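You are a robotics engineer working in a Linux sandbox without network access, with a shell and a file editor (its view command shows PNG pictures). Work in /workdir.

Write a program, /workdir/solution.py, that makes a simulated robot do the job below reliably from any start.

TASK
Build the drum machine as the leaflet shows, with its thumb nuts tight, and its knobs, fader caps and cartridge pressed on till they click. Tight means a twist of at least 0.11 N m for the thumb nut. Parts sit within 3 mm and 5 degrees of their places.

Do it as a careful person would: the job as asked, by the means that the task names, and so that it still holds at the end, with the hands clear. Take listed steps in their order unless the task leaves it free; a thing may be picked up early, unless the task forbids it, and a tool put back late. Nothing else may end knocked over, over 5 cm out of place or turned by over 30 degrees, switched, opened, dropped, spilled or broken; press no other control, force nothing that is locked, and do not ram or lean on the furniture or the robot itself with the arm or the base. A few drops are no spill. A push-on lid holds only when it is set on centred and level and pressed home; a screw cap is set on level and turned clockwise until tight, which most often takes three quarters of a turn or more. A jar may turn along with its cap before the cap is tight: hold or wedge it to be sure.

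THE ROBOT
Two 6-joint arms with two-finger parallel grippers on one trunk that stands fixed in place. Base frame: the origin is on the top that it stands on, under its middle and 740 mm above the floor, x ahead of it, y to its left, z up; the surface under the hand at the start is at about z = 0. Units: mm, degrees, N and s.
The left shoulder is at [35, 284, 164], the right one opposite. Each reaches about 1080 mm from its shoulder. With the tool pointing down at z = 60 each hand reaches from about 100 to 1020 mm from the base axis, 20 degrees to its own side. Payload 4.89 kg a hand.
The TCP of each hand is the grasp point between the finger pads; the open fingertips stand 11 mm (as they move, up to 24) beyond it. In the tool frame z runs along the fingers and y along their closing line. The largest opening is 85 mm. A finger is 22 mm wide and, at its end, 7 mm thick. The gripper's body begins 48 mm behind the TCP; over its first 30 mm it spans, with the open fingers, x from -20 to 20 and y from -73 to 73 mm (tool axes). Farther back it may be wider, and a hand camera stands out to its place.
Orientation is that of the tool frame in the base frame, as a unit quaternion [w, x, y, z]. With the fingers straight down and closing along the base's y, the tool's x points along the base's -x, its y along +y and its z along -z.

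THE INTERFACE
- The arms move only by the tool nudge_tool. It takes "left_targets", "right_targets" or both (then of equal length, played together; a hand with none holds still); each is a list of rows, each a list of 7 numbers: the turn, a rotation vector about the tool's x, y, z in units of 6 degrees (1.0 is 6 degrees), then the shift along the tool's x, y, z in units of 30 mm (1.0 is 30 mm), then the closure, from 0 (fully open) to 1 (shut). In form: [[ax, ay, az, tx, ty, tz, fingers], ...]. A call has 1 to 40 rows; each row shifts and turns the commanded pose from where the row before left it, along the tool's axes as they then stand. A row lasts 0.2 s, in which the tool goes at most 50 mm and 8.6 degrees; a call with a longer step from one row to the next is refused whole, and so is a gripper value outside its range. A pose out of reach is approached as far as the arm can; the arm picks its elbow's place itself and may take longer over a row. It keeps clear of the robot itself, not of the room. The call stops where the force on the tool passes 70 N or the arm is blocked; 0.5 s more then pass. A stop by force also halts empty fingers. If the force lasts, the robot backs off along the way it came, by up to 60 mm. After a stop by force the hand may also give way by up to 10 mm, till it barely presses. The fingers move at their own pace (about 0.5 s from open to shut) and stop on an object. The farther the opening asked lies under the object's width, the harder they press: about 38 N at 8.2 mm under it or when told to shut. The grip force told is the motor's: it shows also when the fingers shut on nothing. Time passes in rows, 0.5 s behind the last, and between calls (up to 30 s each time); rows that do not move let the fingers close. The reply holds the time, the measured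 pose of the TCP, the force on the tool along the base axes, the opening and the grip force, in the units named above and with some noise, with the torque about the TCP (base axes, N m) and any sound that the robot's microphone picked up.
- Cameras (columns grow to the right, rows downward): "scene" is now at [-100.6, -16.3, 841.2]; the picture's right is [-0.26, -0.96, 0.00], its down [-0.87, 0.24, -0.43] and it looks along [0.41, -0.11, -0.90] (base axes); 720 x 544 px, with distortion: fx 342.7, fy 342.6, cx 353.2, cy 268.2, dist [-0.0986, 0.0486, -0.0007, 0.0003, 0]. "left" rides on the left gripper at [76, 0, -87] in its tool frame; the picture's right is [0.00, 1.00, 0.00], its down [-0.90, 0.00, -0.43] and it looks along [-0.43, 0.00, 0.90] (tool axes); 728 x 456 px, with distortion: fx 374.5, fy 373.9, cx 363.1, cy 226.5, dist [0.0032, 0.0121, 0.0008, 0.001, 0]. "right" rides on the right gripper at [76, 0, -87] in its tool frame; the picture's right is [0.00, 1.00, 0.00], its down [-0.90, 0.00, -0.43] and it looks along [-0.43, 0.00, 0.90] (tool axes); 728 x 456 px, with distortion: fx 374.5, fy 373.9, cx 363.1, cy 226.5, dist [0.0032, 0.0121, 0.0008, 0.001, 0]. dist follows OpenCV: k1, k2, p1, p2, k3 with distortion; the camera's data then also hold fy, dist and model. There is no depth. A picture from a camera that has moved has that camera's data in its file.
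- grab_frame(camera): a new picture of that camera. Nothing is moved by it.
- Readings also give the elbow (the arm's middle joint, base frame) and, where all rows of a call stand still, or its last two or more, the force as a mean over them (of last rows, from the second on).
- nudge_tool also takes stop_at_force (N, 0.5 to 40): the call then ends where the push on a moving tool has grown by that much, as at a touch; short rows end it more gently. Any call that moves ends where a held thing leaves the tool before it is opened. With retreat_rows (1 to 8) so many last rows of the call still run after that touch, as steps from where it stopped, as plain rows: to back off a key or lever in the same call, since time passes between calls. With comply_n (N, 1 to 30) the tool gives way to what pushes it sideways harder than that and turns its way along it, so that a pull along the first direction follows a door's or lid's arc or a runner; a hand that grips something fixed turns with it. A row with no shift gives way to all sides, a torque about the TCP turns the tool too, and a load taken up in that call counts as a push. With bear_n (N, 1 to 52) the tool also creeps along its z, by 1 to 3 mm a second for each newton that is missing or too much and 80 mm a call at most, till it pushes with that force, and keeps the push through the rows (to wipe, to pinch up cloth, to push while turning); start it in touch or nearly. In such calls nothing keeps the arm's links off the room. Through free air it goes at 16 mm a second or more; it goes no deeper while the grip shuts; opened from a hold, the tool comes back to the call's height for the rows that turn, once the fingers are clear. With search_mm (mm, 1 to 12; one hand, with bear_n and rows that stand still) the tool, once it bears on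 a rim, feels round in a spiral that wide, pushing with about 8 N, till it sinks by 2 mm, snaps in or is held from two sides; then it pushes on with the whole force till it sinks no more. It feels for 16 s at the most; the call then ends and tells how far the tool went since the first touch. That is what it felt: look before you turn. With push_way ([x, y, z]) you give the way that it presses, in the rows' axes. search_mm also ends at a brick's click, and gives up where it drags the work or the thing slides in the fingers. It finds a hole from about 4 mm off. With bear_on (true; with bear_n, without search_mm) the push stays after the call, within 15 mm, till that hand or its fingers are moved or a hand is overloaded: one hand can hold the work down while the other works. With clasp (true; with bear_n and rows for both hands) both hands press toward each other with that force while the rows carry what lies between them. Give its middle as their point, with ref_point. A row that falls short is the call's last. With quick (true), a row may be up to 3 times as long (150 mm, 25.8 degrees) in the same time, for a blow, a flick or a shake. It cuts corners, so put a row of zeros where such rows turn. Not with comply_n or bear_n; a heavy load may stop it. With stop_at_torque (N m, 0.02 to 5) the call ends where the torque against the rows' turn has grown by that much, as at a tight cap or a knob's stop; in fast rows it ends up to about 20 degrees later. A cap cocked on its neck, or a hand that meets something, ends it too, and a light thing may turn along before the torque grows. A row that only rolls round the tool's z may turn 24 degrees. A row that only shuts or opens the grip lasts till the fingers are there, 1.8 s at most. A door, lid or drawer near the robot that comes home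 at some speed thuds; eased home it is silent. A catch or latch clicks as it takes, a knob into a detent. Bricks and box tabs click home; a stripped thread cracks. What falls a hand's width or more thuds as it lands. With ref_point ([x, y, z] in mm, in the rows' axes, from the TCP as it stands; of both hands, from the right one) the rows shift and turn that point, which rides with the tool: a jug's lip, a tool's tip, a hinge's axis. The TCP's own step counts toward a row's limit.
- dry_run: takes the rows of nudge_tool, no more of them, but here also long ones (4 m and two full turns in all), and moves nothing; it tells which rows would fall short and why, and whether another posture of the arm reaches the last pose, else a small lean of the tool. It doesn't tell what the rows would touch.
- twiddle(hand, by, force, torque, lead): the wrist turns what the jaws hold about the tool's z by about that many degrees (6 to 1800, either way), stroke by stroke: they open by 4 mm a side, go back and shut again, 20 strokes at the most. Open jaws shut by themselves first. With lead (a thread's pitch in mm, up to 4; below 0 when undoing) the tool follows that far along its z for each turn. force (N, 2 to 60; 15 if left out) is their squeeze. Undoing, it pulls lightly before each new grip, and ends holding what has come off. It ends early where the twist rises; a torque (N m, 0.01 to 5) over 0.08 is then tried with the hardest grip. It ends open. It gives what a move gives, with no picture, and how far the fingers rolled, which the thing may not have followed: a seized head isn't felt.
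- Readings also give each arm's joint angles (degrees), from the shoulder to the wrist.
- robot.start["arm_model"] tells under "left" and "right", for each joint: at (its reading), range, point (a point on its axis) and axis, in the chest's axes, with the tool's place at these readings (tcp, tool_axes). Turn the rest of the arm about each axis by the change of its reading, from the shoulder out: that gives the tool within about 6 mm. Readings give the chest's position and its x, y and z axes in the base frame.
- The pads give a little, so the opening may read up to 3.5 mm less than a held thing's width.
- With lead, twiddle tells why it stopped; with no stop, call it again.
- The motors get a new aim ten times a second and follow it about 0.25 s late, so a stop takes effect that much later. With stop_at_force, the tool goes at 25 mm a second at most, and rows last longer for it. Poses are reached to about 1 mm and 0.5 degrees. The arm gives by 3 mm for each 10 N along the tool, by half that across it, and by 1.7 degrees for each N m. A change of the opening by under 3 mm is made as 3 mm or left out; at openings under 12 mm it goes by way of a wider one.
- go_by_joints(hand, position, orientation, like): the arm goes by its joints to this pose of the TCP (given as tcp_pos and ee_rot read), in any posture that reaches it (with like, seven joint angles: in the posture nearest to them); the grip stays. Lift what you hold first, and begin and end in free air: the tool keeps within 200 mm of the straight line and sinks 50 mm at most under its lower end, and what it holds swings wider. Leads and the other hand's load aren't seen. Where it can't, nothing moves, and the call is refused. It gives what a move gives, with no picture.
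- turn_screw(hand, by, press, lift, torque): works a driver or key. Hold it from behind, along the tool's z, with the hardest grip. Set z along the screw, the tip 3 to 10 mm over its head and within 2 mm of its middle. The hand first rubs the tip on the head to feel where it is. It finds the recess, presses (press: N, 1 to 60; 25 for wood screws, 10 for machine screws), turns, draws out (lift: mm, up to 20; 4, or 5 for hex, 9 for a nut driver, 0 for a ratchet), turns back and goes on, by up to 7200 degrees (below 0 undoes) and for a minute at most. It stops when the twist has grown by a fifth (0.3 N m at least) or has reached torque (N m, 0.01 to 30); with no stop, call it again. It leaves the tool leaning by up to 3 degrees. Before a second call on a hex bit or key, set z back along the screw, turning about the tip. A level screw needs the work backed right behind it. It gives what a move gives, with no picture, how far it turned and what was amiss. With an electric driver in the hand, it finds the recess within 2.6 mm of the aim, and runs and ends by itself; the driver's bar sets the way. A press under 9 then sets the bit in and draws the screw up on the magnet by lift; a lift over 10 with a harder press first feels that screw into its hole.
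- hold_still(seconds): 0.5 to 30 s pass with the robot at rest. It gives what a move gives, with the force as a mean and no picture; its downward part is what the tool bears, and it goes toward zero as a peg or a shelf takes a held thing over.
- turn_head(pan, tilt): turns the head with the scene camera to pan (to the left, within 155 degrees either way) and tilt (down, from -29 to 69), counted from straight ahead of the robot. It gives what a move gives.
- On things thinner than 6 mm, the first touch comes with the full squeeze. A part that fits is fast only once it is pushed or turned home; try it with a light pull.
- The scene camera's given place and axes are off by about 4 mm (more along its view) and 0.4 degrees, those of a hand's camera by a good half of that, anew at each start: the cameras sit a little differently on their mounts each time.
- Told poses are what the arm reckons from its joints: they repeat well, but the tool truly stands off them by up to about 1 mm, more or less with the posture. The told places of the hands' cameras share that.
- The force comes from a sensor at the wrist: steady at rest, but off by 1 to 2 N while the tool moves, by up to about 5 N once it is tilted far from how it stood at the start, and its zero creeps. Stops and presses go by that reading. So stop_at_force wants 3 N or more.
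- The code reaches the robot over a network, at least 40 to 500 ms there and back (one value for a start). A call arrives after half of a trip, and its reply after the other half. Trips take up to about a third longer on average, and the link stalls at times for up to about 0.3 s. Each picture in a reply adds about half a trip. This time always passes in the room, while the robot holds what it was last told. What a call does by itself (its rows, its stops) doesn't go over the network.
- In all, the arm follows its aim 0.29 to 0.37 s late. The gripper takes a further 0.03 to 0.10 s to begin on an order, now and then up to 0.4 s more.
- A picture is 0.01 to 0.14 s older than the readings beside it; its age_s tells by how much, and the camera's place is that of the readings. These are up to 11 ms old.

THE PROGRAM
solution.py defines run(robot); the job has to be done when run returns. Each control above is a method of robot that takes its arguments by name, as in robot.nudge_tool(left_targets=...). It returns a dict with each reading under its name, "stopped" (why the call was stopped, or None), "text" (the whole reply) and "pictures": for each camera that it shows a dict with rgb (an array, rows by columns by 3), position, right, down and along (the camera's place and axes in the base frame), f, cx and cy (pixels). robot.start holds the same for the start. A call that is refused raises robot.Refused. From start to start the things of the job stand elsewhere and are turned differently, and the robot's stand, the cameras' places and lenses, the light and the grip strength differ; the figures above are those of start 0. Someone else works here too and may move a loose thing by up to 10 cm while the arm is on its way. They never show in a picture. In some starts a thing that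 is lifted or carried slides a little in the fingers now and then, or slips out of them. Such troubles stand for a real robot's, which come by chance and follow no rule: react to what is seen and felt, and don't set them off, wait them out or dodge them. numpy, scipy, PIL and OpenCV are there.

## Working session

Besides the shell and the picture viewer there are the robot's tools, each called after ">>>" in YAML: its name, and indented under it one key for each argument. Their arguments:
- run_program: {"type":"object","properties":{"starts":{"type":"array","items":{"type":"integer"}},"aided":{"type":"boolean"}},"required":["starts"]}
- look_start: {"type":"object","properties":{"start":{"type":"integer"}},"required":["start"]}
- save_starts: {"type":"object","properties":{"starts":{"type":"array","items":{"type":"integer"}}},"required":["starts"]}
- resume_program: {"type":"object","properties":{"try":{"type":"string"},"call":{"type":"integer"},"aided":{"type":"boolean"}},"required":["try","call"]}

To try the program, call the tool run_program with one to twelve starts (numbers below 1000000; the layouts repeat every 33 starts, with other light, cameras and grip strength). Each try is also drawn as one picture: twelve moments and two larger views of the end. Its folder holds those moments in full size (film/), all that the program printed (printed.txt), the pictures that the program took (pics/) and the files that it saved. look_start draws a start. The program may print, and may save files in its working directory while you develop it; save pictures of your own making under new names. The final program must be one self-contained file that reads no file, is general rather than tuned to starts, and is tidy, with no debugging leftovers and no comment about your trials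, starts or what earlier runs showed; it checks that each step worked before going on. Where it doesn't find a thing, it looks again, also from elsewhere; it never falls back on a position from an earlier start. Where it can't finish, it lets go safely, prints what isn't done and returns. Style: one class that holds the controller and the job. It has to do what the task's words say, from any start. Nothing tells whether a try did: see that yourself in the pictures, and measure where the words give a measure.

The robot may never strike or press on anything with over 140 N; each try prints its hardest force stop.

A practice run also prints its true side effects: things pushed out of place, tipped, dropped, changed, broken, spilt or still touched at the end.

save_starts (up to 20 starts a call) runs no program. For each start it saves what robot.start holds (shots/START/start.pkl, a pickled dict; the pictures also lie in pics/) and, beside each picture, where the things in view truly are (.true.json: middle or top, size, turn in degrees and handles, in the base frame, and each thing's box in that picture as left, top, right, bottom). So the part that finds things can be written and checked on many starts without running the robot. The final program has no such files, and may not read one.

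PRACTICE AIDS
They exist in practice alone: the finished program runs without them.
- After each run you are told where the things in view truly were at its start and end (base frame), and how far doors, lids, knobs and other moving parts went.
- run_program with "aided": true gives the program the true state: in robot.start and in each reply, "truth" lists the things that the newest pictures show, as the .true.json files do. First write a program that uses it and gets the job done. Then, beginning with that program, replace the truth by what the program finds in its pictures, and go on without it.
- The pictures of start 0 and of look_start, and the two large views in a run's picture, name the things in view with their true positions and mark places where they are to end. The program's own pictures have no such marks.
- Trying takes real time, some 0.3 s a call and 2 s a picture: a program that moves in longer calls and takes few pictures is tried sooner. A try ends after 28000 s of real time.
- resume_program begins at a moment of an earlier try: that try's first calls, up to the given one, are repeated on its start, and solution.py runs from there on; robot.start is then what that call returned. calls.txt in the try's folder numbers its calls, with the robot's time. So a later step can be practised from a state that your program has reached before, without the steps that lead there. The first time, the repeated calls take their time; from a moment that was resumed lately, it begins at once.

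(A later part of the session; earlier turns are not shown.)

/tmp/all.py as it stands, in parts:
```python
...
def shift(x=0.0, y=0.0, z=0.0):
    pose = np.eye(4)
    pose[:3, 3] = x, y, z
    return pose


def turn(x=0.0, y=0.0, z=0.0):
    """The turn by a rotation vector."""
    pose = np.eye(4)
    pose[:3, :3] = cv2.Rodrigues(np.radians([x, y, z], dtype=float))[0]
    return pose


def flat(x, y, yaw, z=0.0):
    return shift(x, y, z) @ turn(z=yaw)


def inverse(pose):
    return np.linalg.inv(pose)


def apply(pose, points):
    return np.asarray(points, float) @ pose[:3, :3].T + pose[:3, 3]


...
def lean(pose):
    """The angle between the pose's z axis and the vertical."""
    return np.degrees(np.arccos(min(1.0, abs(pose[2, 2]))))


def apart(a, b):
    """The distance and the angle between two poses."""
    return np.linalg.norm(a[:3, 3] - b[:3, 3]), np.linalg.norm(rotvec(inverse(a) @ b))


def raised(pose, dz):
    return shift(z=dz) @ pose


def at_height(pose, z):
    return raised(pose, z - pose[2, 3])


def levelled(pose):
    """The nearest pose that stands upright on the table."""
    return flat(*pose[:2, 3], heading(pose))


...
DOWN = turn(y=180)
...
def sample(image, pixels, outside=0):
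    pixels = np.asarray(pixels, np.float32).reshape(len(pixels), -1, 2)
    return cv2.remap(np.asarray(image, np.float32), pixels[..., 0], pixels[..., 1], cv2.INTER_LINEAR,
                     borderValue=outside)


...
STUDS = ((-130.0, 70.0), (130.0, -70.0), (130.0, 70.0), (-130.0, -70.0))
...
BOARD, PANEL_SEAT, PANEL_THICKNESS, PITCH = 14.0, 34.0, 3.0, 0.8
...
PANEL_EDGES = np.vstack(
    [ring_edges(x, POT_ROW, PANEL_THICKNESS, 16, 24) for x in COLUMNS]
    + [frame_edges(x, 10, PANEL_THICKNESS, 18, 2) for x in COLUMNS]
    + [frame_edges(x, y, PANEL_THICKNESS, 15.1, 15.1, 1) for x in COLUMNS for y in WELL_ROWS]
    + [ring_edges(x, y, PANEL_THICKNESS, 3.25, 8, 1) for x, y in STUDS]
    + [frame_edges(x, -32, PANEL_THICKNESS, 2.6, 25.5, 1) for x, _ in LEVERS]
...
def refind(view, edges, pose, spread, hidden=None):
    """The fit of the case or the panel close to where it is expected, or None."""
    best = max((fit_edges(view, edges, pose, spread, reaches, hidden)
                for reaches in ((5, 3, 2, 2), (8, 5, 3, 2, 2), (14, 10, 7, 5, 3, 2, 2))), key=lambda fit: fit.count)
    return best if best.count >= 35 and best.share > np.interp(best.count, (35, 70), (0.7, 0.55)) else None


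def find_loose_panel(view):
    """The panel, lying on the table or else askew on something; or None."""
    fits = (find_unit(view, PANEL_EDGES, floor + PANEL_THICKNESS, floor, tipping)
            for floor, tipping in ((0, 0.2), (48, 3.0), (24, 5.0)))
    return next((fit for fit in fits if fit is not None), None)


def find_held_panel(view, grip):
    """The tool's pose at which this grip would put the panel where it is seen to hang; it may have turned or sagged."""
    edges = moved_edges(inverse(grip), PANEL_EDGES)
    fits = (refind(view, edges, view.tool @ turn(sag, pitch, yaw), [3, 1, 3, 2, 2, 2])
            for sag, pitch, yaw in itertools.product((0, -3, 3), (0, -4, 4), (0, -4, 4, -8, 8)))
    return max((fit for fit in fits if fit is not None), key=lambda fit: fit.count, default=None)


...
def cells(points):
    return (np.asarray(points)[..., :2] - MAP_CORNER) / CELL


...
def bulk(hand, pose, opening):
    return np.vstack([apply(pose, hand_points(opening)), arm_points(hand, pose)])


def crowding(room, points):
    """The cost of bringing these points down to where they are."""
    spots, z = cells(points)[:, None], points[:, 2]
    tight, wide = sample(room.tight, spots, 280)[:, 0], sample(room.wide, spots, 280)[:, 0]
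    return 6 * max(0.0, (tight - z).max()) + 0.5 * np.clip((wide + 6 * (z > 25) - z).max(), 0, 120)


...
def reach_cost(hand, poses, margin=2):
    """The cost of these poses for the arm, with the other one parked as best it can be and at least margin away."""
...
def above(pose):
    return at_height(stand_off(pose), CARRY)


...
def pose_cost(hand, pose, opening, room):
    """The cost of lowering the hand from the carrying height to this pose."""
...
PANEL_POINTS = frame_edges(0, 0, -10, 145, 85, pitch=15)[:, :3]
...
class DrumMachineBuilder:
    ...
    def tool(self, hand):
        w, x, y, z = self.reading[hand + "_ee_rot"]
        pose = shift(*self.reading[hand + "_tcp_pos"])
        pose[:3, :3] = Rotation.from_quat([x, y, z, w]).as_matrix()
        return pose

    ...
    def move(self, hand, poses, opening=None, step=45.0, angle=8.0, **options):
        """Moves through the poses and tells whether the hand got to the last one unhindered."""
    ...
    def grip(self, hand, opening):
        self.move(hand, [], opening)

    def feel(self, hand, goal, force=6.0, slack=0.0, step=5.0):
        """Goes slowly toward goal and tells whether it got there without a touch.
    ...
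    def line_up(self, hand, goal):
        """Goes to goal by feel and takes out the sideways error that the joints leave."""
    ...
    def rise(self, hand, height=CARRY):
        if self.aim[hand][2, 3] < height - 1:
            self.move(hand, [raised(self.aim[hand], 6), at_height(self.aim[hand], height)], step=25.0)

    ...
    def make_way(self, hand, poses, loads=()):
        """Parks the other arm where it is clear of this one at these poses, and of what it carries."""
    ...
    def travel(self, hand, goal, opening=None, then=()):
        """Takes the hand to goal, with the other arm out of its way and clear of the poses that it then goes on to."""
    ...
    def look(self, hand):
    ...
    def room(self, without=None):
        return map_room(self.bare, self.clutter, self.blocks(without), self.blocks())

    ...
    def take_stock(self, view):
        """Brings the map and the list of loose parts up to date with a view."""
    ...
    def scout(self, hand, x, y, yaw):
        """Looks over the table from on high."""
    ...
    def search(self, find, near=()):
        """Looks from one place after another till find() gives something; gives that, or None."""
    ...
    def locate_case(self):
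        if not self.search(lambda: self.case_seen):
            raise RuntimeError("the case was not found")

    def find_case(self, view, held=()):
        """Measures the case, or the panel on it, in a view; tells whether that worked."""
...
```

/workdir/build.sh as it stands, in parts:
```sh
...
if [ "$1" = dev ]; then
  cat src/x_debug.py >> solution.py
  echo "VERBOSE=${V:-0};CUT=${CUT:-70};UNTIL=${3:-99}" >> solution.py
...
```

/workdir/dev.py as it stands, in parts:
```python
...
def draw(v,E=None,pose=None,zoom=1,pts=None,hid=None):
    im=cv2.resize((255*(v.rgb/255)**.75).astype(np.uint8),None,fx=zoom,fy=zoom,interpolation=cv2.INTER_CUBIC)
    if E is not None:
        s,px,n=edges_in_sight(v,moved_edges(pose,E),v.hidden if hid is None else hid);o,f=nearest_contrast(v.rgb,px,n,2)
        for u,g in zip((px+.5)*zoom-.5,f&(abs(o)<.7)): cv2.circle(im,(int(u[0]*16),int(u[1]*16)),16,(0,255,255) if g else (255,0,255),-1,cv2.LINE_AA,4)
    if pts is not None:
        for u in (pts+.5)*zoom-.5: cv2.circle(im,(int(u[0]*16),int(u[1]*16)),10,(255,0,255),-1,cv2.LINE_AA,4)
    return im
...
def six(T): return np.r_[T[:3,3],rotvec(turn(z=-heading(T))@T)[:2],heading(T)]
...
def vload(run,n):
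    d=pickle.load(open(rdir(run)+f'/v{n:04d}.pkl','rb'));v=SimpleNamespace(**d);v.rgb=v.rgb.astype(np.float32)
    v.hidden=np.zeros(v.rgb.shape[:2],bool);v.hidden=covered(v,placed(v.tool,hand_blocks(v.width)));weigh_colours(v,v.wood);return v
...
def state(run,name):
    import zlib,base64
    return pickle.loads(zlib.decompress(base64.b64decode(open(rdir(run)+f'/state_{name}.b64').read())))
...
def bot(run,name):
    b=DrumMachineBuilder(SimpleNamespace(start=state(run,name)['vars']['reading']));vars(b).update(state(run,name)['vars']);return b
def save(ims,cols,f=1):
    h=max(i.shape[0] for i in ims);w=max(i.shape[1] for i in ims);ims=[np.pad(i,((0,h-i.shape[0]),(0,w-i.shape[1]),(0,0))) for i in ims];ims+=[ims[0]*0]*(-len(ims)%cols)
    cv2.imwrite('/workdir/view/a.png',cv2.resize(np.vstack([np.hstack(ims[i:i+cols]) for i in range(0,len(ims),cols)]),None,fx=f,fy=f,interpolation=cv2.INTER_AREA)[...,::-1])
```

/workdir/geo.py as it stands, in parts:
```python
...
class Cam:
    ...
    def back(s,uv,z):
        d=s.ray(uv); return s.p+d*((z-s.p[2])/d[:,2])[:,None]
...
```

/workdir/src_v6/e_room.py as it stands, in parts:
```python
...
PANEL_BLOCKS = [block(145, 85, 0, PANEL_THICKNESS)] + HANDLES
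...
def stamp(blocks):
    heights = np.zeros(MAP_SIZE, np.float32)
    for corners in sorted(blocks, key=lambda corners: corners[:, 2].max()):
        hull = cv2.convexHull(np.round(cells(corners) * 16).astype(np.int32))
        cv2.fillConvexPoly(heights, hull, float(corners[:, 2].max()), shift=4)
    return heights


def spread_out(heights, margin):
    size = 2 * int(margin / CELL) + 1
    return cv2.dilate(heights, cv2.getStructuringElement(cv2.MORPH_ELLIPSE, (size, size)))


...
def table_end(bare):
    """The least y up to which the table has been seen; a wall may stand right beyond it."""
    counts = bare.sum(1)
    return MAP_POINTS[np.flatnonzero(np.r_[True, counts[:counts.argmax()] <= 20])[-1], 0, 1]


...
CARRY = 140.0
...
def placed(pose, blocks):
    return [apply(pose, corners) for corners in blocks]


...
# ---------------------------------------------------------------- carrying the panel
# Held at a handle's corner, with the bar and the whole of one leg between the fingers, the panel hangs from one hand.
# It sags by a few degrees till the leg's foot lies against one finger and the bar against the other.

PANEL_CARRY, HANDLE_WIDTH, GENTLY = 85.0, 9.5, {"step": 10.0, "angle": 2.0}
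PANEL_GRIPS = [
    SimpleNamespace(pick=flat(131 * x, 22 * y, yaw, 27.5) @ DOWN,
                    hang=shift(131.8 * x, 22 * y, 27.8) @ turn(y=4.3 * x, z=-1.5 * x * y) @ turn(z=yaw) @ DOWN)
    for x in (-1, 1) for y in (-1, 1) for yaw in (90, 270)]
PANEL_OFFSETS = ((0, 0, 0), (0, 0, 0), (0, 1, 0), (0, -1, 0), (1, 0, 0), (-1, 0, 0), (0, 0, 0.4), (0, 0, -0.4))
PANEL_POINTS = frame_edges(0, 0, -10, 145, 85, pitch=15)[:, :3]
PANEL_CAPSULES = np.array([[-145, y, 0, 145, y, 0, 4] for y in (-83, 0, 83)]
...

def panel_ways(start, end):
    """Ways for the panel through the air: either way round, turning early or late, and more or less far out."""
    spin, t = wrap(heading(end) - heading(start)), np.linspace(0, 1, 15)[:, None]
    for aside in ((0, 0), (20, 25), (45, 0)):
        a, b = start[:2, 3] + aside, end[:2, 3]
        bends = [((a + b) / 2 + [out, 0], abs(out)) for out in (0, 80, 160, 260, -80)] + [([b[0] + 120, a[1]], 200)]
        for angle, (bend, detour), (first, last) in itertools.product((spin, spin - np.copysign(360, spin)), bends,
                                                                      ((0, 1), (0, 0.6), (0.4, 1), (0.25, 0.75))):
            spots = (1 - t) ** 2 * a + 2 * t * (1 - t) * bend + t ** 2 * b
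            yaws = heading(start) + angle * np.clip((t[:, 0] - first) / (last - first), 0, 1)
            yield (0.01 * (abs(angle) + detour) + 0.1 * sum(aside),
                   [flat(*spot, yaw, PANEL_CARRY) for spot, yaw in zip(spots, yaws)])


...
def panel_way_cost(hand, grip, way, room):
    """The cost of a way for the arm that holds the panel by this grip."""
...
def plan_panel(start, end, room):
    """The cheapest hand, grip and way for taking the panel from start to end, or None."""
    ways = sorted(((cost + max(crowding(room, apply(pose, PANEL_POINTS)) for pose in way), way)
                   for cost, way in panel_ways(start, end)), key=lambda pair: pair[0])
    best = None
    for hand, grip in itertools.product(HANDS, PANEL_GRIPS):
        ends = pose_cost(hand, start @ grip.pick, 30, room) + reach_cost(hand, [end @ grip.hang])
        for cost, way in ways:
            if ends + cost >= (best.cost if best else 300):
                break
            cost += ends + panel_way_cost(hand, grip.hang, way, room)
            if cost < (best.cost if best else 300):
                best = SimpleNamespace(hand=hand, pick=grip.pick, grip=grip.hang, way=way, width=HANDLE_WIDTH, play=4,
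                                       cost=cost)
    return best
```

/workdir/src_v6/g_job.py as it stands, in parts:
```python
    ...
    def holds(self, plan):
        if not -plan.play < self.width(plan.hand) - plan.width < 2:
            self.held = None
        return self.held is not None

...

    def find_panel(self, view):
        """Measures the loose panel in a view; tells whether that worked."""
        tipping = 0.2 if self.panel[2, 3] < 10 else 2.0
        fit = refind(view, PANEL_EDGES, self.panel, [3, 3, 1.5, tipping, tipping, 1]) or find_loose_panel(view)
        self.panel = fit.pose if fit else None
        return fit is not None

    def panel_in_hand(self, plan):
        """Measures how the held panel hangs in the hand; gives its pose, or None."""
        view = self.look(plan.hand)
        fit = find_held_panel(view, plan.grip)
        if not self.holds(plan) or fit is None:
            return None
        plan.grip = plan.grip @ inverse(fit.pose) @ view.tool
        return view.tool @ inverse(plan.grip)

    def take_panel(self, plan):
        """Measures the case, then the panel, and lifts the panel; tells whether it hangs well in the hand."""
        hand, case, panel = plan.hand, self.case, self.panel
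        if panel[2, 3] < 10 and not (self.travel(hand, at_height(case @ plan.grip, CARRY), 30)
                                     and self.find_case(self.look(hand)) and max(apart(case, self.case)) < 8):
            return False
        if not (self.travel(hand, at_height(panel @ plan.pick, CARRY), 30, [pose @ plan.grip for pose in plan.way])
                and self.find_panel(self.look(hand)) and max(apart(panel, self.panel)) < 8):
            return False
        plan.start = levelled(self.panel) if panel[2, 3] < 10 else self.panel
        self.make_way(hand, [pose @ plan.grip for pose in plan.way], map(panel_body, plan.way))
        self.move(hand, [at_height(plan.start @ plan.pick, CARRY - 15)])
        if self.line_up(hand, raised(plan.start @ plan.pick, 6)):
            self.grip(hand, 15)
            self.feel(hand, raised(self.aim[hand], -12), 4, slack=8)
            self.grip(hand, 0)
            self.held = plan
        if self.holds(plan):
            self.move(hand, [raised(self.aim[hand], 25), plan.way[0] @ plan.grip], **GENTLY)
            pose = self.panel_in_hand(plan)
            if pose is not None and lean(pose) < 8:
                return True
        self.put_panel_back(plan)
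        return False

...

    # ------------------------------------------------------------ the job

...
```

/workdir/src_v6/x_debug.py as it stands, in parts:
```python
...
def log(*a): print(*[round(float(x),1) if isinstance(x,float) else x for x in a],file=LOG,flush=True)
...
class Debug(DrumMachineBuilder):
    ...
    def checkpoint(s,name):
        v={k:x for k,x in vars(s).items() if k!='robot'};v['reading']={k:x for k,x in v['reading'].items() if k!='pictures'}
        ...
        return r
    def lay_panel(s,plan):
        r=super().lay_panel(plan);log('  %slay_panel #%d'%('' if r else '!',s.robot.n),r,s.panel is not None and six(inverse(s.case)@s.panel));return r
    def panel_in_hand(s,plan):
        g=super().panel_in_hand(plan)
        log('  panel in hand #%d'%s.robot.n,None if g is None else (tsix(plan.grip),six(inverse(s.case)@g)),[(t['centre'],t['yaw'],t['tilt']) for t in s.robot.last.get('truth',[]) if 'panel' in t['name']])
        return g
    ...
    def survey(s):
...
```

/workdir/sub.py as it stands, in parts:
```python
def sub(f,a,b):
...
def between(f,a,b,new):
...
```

```bash
cd /workdir && cat > s1.py <<'E'
from sub import *
between('e','# Held at a handle','PANEL_OFFSETS =','''# Held at a handle's corner, with the bar and the whole of one leg between the fingers, the panel hangs from one hand.
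# It sags by a few degrees till the leg's foot lies against one finger and the bar against the other. It is carried
# with the held leg's side tipped down, so that its weight keeps the bar on that finger.

PANEL_CARRY, HANDLE_WIDTH, GENTLY = 85.0, 9.5, {"step": 10.0, "angle": 2.0}
PANEL_GRIPS = [
    SimpleNamespace(pick=flat(131 * x, 23 * y, yaw, 27.5) @ DOWN, tip=turn(x=-12 * y),
                    hang=shift(132 * x, 23 * y, 27.8) @ turn(y=4.2 * x, z=-1.3 * x * y) @ turn(z=yaw) @ DOWN)
    for x in (-1, 1) for y in (-1, 1) for yaw in (90, 270)]
''')
sub('e','''            cost += ends + panel_way_cost(hand, grip.hang, way, room)
            if cost < (best.cost if best else 300):
                best = SimpleNamespace(hand=hand, pick=grip.pick, grip=grip.hang, way=way, width=HANDLE_WIDTH, play=4,
                                       cost=cost)''','''            way = [pose @ grip.tip for pose in way]
            cost += ends + panel_way_cost(hand, grip.hang, way, room)
            if cost < (best.cost if best else 300):
                best = SimpleNamespace(hand=hand, pick=grip.pick, hang=grip.hang, grip=grip.hang, way=way, end=end,
                                       width=HANDLE_WIDTH, play=4, cost=cost)''')
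sub('e','''def panel_ways(start, end):''','''def lies_flat(panel):
    return panel[2, 3] < 5 and lean(panel) < 2


def panel_ways(start, end):''')
between('g','    def find_panel(self, view):','    # ------------------------------------------------------------ the job','''    def find_panel(self, view):
        """Measures the loose panel in a view; tells whether that worked."""
        tipping = 0.2 if lies_flat(self.panel) else 2.0
        fit = refind(view, PANEL_EDGES, self.panel, [3, 3, 1.5, tipping, tipping, 1]) or find_loose_panel(view)
        self.panel = fit.pose if fit else None
        return fit is not None

    def panel_in_hand(self, plan):
        """Measures how the held panel hangs in the hand; gives its pose, or None if it has swung away or is gone."""
        view = self.look(plan.hand)
        fit = find_held_panel(view, plan.grip)
        if not self.holds(plan) or fit is None:
            return None
        plan.grip = plan.grip @ inverse(fit.pose) @ view.tool
        return view.tool @ inverse(plan.grip) if apart(plan.grip, plan.hang)[1] < 9 else None

    def take_panel(self, plan):
        """Measures the case, then the panel, and grips the panel; tells whether it is in the hand."""
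        hand, case, panel = plan.hand, self.case, self.panel
        if lies_flat(panel) and not (self.travel(hand, at_height(case @ plan.grip, CARRY), 30)
                                     and self.find_case(self.look(hand)) and max(apart(case, self.case)) < 8):
            return False
        over = raised(panel @ plan.pick, CARRY - plan.pick[2, 3])
        if not (self.travel(hand, over, 30, [pose @ plan.grip for pose in plan.way])
                and self.find_panel(self.look(hand)) and max(apart(panel, self.panel)) < 8):
            return False
        pick = (levelled(self.panel) if lies_flat(self.panel) else self.panel) @ plan.pick
        self.make_way(hand, [pose @ plan.grip for pose in plan.way], map(panel_body, plan.way))
        self.move(hand, [at_height(pick, over[2, 3] - 15)])
        if self.line_up(hand, raised(pick, 6)):
            self.grip(hand, 15)
            self.feel(hand, raised(self.aim[hand], -12), 4, slack=8)
            self.grip(hand, 0)
            self.held = plan
        if not self.holds(plan):
            self.leave_panel(plan)
        return self.held is not None

    def carry_panel(self, plan, *legs):
        """Carries the panel along these legs of a way, with a look after each; tells whether it still hangs well."""
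        return all(self.move(plan.hand, [pose @ plan.grip for pose in leg], **GENTLY)
                   and self.panel_in_hand(plan) is not None for leg in legs)

    def lay_panel(self, plan):
        """Lowers the panel onto the case's studs and shafts; if it does not go over them, takes it back."""
        hand, seat = plan.hand, at_height(levelled(self.case), self.case[2, 3] + PANEL_SEAT)
        for x, y, yaw in PANEL_OFFSETS:
            if not self.carry_panel(plan, [raised(seat, 35)]):
                return
            self.line_up(hand, seat @ flat(x, y, yaw, 21) @ plan.grip)
            self.feel(hand, raised(self.aim[hand], -25), slack=7, step=2.0)
            pose = self.panel_in_hand(plan)
            if pose is None or apply(inverse(seat) @ pose, [(*stud, 0) for stud in STUDS])[:, 2].max() < 12:
                return
        self.carry_panel(plan, [raised(seat, 35)], plan.way[::-1], [at_height(levelled(self.panel), 25)])

    def leave_panel(self, plan):
        """Lowers the panel, if it is held, till it rests; lifts the hand off it and looks where it lies."""
        hand = plan.hand
        if self.holds(plan):
            self.feel(hand, at_height(self.aim[hand], plan.pick[2, 3] - 1), slack=100)
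        self.grip(hand, 19)
        self.held, self.panel = None, self.tool(hand) @ inverse(plan.grip)
        self.rise(hand)
        self.find_panel(self.look(hand))

    def move_panel(self, plan):
        """Takes the panel along its way, to the case if it lay flat on the table, and leaves it there."""
        to_case, way = lies_flat(self.panel), plan.way
        if self.take_panel(plan):
            self.move(plan.hand, [raised(self.aim[plan.hand], 25)], **GENTLY)
            if self.carry_panel(plan, way[:1], way[1:6], way[6:11], way[11:]):
                if to_case:
                    self.lay_panel(plan)
                else:
                    self.carry_panel(plan, [raised(plan.end, 25)])
            self.leave_panel(plan)

    def fit_panel(self):
        """A panel that has come to lie askew goes back to its place on the table before it is tried again."""
        def best_plan():
            if self.panel is None:
                return None
            end = raised(self.case, PANEL_SEAT) if lies_flat(self.panel) else home
            return plan_panel(self.panel, end, self.room(without=self.panel))

        if not self.search(lambda: self.panel is not None):
            raise RuntimeError("the panel was not found")
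        home = levelled(self.panel)
        self.bare |= spread_out(stamp(placed(home, PANEL_BLOCKS)), 10) > 0
        for attempt in range(12):
            if self.panel is not None and lies_flat(self.panel):
                self.locate_case()
            plan = self.search(best_plan, [(self.case + home)[:2, 3] / 2])
            if plan is None:
                raise RuntimeError("the panel was not found where a hand can carry it")
            if plan.cost > 20 and attempt == 0:
                self.scout("right", 300, max(self.panel[1, 3], table_end(self.bare) + 150), -90)
            else:
                self.move_panel(plan)
            if self.panel is not None and max(apart(raised(self.case, PANEL_SEAT), self.panel)) < 3:
                self.panel_on = True
                return
        raise RuntimeError("the panel did not go on")

''')
E
python3 s1.py; cat sub.py; grep -n "PANEL_OFFSETS =" src/e_room.py; grep -n "def fit_panel" -A3 src/g_job.py; grep -n "the job$" src/g_job.py
cat > s1.py <<'E'
from dev import *
import os
seen={}
for d in sorted(glob.glob('runs/0[234]*_start*'),reverse=True):
    k=int(d.split('start')[1])%33
    if k in seen or not os.path.exists(d+'/state_09.b64') or int(d[5:8])<25: continue
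    seen[k]=d[5:]
for k in sorted(seen):
    b=bot(seen[k],'09')
    if b.panel is None: print(k,'no panel');continue
    t=time.time();p=plan_panel(b.panel,raised(b.case,PANEL_SEAT),b.room(without=b.panel))
    L=[l for l in open('runs/'+seen[k]+'/log.txt') if l.startswith(' panel #')]
    print(k,seen[k],p and (p.hand,round(p.cost)),'was',[l.split('cost')[1].split()[0] for l in L][:2],round(time.time()-t,1))
E
python3 s1.py
```

```text
def sub(f,a,b):
    f='/workdir/src/'+[x for x in __import__('os').listdir('/workdir/src') if x.startswith(f+'_')][0]
    s=open(f).read();assert s.count(a)==1,(f,s.count(a),a);open(f,'w').write(s.replace(a,b))
def between(f,a,b,new):
    f='/workdir/src/'+[x for x in __import__('os').listdir('/workdir/src') if x.startswith(f+'_')][0]
    s=open(f).read();assert s.count(a)==1,(f,s.count(a),a);i=s.index(a);j=s.index(b,i+1) if b else len(s);open(f,'w').write(s[:i]+new+s[j:])
379:PANEL_OFFSETS = ((0, 0, 0), (0, 0, 0), (0, 1, 0), (0, -1, 0), (1, 0, 0), (-1, 0, 0), (0, 0, 0.4), (0, 0, -0.4))
373:    def fit_panel(self):
374-        """A panel that has come to lie askew goes back to its place on the table before it is tried again."""
375-        def best_plan():
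376-            if self.panel is None:
400:    # ------------------------------------------------------------ the job
0 028_start0 ('left', 3) was ['3', '3'] 3.0
1 038_start100 ('right', 3) was ['3'] 1.4
2 038_start101 ('right', 1) was ['2'] 1.8
3 038_start102 ('left', 10) was ['11'] 1.2
4 038_start103 ('right', 3) was ['2'] 1.1
5 038_start104 ('right', 2) was ['2'] 0.7
6 038_start105 ('right', 0) was ['0'] 0.2
7 038_start106 ('right', 0) was ['0'] 0.2
8 038_start107 ('right', 2) was ['2'] 0.4
9 038_start108 ('right', 1) was ['1'] 0.2
10 028_start10 ('left', 3) was ['3'] 2.9
11 038_start110 ('right', 152) was ['8', '8'] 3.0
12 038_start111 ('right', 1) was ['1'] 0.2
13 040_start112 ('right', 116) was ['7'] 2.6
14 040_start113 ('right', 1) was ['1'] 0.2
15 040_start114 ('right', 1) was ['1'] 0.2
16 040_start115 ('right', 0) was ['0'] 0.7
17 040_start116 ('right', 1) was ['1', '1'] 0.2
18 040_start117 ('right', 1) was ['1'] 0.2
19 040_start118 ('right', 2) was ['6'] 3.8
20 040_start119 ('left', 8) was ['7', '7'] 6.8
21 040_start120 ('left', 2) was ['2'] 3.8
22 040_start121 ('right', 174) was ['134'] 1.5
23 040_start122 ('right', 19) was ['19'] 0.2
24 040_start123 ('right', 0) was ['0', '0'] 0.2
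25 033_start25 ('right', 2) was ['2'] 1.7
26 033_start26 ('right', 3) was ['3'] 2.6
27 033_start27 ('right', 5) was ['6'] 1.6
28 033_start28 ('right', 1) was ['1'] 0.2
29 035_start29 ('right', 1) was ['1'] 0.2
30 037_start30 ('right', 1) was ['1', '1'] 0.3
31 035_start31 ('right', 2) was ['2'] 0.5
32 037_start32 ('right', 0) was ['0'] 0.2
```

```bash
cd /workdir && cat > s1.py <<'E'
from dev import *
for r in ('038_start110','040_start112','040_start121'):
    b=bot(r,'09');n=state(r,'09')['n']
    L=open('runs/'+r+'/log.txt').read().split('== 9 panel')[1].split(' panel #')[0]
    for l in L.splitlines():
        if ' look ' in l:
            v=vload(r,int(l.split()[0][1:]));b.take_stock(v);print('scouted')
    room=b.room(without=b.panel);end=raised(b.case,PANEL_SEAT)
    p=plan_panel(b.panel,end,room)
    print(r,six(b.panel),'end',table_end(b.bare),p.hand,p.cost,'pick',pose_cost(p.hand,b.panel@p.pick,30,room),reach_cost(p.hand,[end@p.hang]),'way',panel_way_cost(p.hand,p.hang,p.way,room),[round(crowding(room,bulk(p.hand,q@p.hang,30))) for q in p.way],[round(crowding(room,apply(q,PANEL_POINTS))) for q in p.way],six(b.panel@p.pick@DOWN))
E
python3 s1.py
```

```text
scouted
038_start110 [ 195.37 -641.85   -1.14    0.03   -0.03   96.15] end -904.0 right 7.8368277443676435 pick 0.0 0.0 way 0.0 [0, 0, 0, 0, 0, 0, 0, 0, 0, 0, 0, 0, 0, 0, 0] [0, 0, 0, 0, 0, 0, 0, 0, 0, 0, 0, 0, 0, 0, 0] [ 232.29 -769.64   26.28   -0.03   -0.03 -173.85]
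scouted
040_start112 [ 105.84 -709.84    3.56   -0.14   -0.26  -90.58] end -912.0 right 6.514736129173731 pick 0.0 0.0 way 0.0 [0, 0, 0, 0, 0, 0, 0, 0, 0, 0, 0, 0, 0, 0, 0] [0, 0, 0, 0, 0, 0, 0, 0, 0, 0, 0, 0, 0, 0, 0] [ 127.58 -840.94   31.61   -0.26    0.14   -0.58]
scouted
040_start121 [ 336.29 -584.34   -1.15    0.03    0.02  -41.64] end -804.0 right 144.87224360076345 pick 118.86595972555949 6.38235533059364 way 13.045230447256642 [0, 0, 0, 0, 0, 0, 0, 0, 0, 0, 0, 0, 0, 0, 0] [0, 0, 0, 0, 0, 0, 0, 0, 0, 0, 0, 0, 0, 0, 0] [ 418.91 -688.59   26.28   -0.02    0.03 -131.64]
```

```bash
cd /workdir && cat > s1.py <<'E'
from dev import *
from sub import *
sub('e','return panel[2, 3] < 5 and lean(panel) < 2','return panel[2, 3] < 8 and lean(panel) < 2')
r='040_start121'
b=bot(r,'09')
L=open('runs/'+r+'/log.txt').read().split('== 9 panel')[1].split(' panel #')[0]
for l in L.splitlines():
    if ' look ' in l: v=vload(r,int(l.split()[0][1:]));b.take_stock(v)
room=b.room(without=b.panel);p=plan_panel(b.panel,raised(b.case,PANEL_SEAT),room)
P=bulk(p.hand,b.panel@p.pick,30);h=sample(room.tight,cells(P)[:,None],280)[:,0];i=np.argsort(P[:,2]-h)[:3];print(P[i],h[i])
print(reach_cost(p.hand,[b.panel@p.pick,above(b.panel@p.pick)]))
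im=cv2.applyColorMap(np.clip(room.tight*2,0,255).astype(np.uint8),cv2.COLORMAP_JET)
for q in cells(P): cv2.circle(im,(int(q[0]),int(q[1])),0,(255,255,255))
save([draw(v),im[50:506].transpose(1,0,2)[::-1,::-1][:456,:,::-1]],2)
E
python3 s1.py
```

```text
[[ 251.72 -685.98  203.33]
 [ 254.23 -701.87  218.33]
 [ 428.21 -711.97    2.47]] [220.38 224.62   0.  ]
0.0
```

View /workdir/view/a.png

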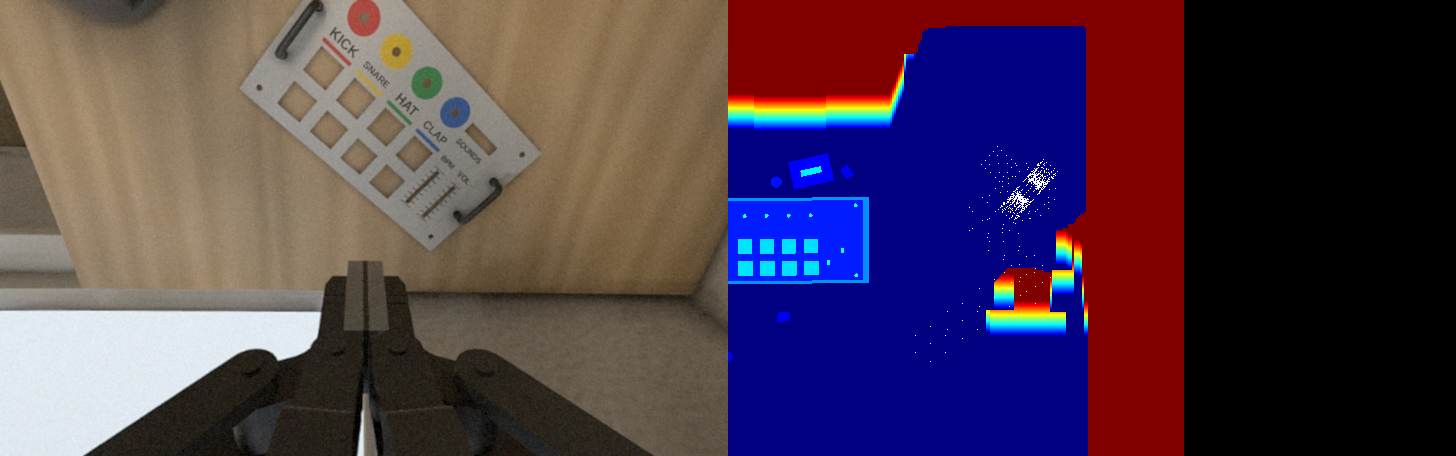

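```bash
cd /workdir && python3 - <<'E'
s=open('src/x_debug.py').read()
a=s.index('    def lay_panel(s,plan):');b=s.index('    def panel_in_hand(s,plan):')
s=s[:a]+'''    def leave_panel(s,plan):
        super().leave_panel(plan);d=s.panel is not None and six(inverse(s.case)@s.panel)
        log('  %sleave_panel #%d'%('' if d is not False and abs(d[2]-34)<3 and np.hypot(*d[:2])<3 else '!',s.robot.n),d,s.panel is not None and six(s.panel),[(t['centre'],t['yaw'],t['tilt']) for t in s.robot.last.get('truth',[]) if 'panel' in t['name']])
'''+s[b:]
open('src/x_debug.py','w').write(s)
E
cat > e12.py <<'E'
def script(s):
    s.survey();s.step=9;rng=np.random.default_rng(int(abs(s.case[0,3]*100)));orig=s.carry_panel
    home=levelled(s.panel)
    for k in rng.permutation([7,9,11,12,13,14])[:2]:
        todo=[k]
        def carry(plan,*legs):
            if todo and len(legs)==4:
                k=todo.pop();orig(plan,plan.way[:1],plan.way[1:k+1]);s.grip(plan.hand,22);log('!DROP',k,s.robot.n);s.grip(plan.hand,0);return s.panel_in_hand(plan) is not None
            return orig(plan,*legs)
        s.carry_panel=carry;s.checkpoint('p%d'%k)
        try: s.fit_panel()
        except RuntimeError as e: log('!STOP',e);print('STOP',e);return
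        log('!ON',s.robot.n);print('on')
        s.panel_on=False
        p=plan_panel(s.panel,home,s.room(without=s.panel))
        if p is None: log('!no plan back');return
        s.move_panel(p)
        if s.panel is None or not lies_flat(s.panel): return
E
./build.sh dev - 99 e12.py
```

```text
(no output)
```

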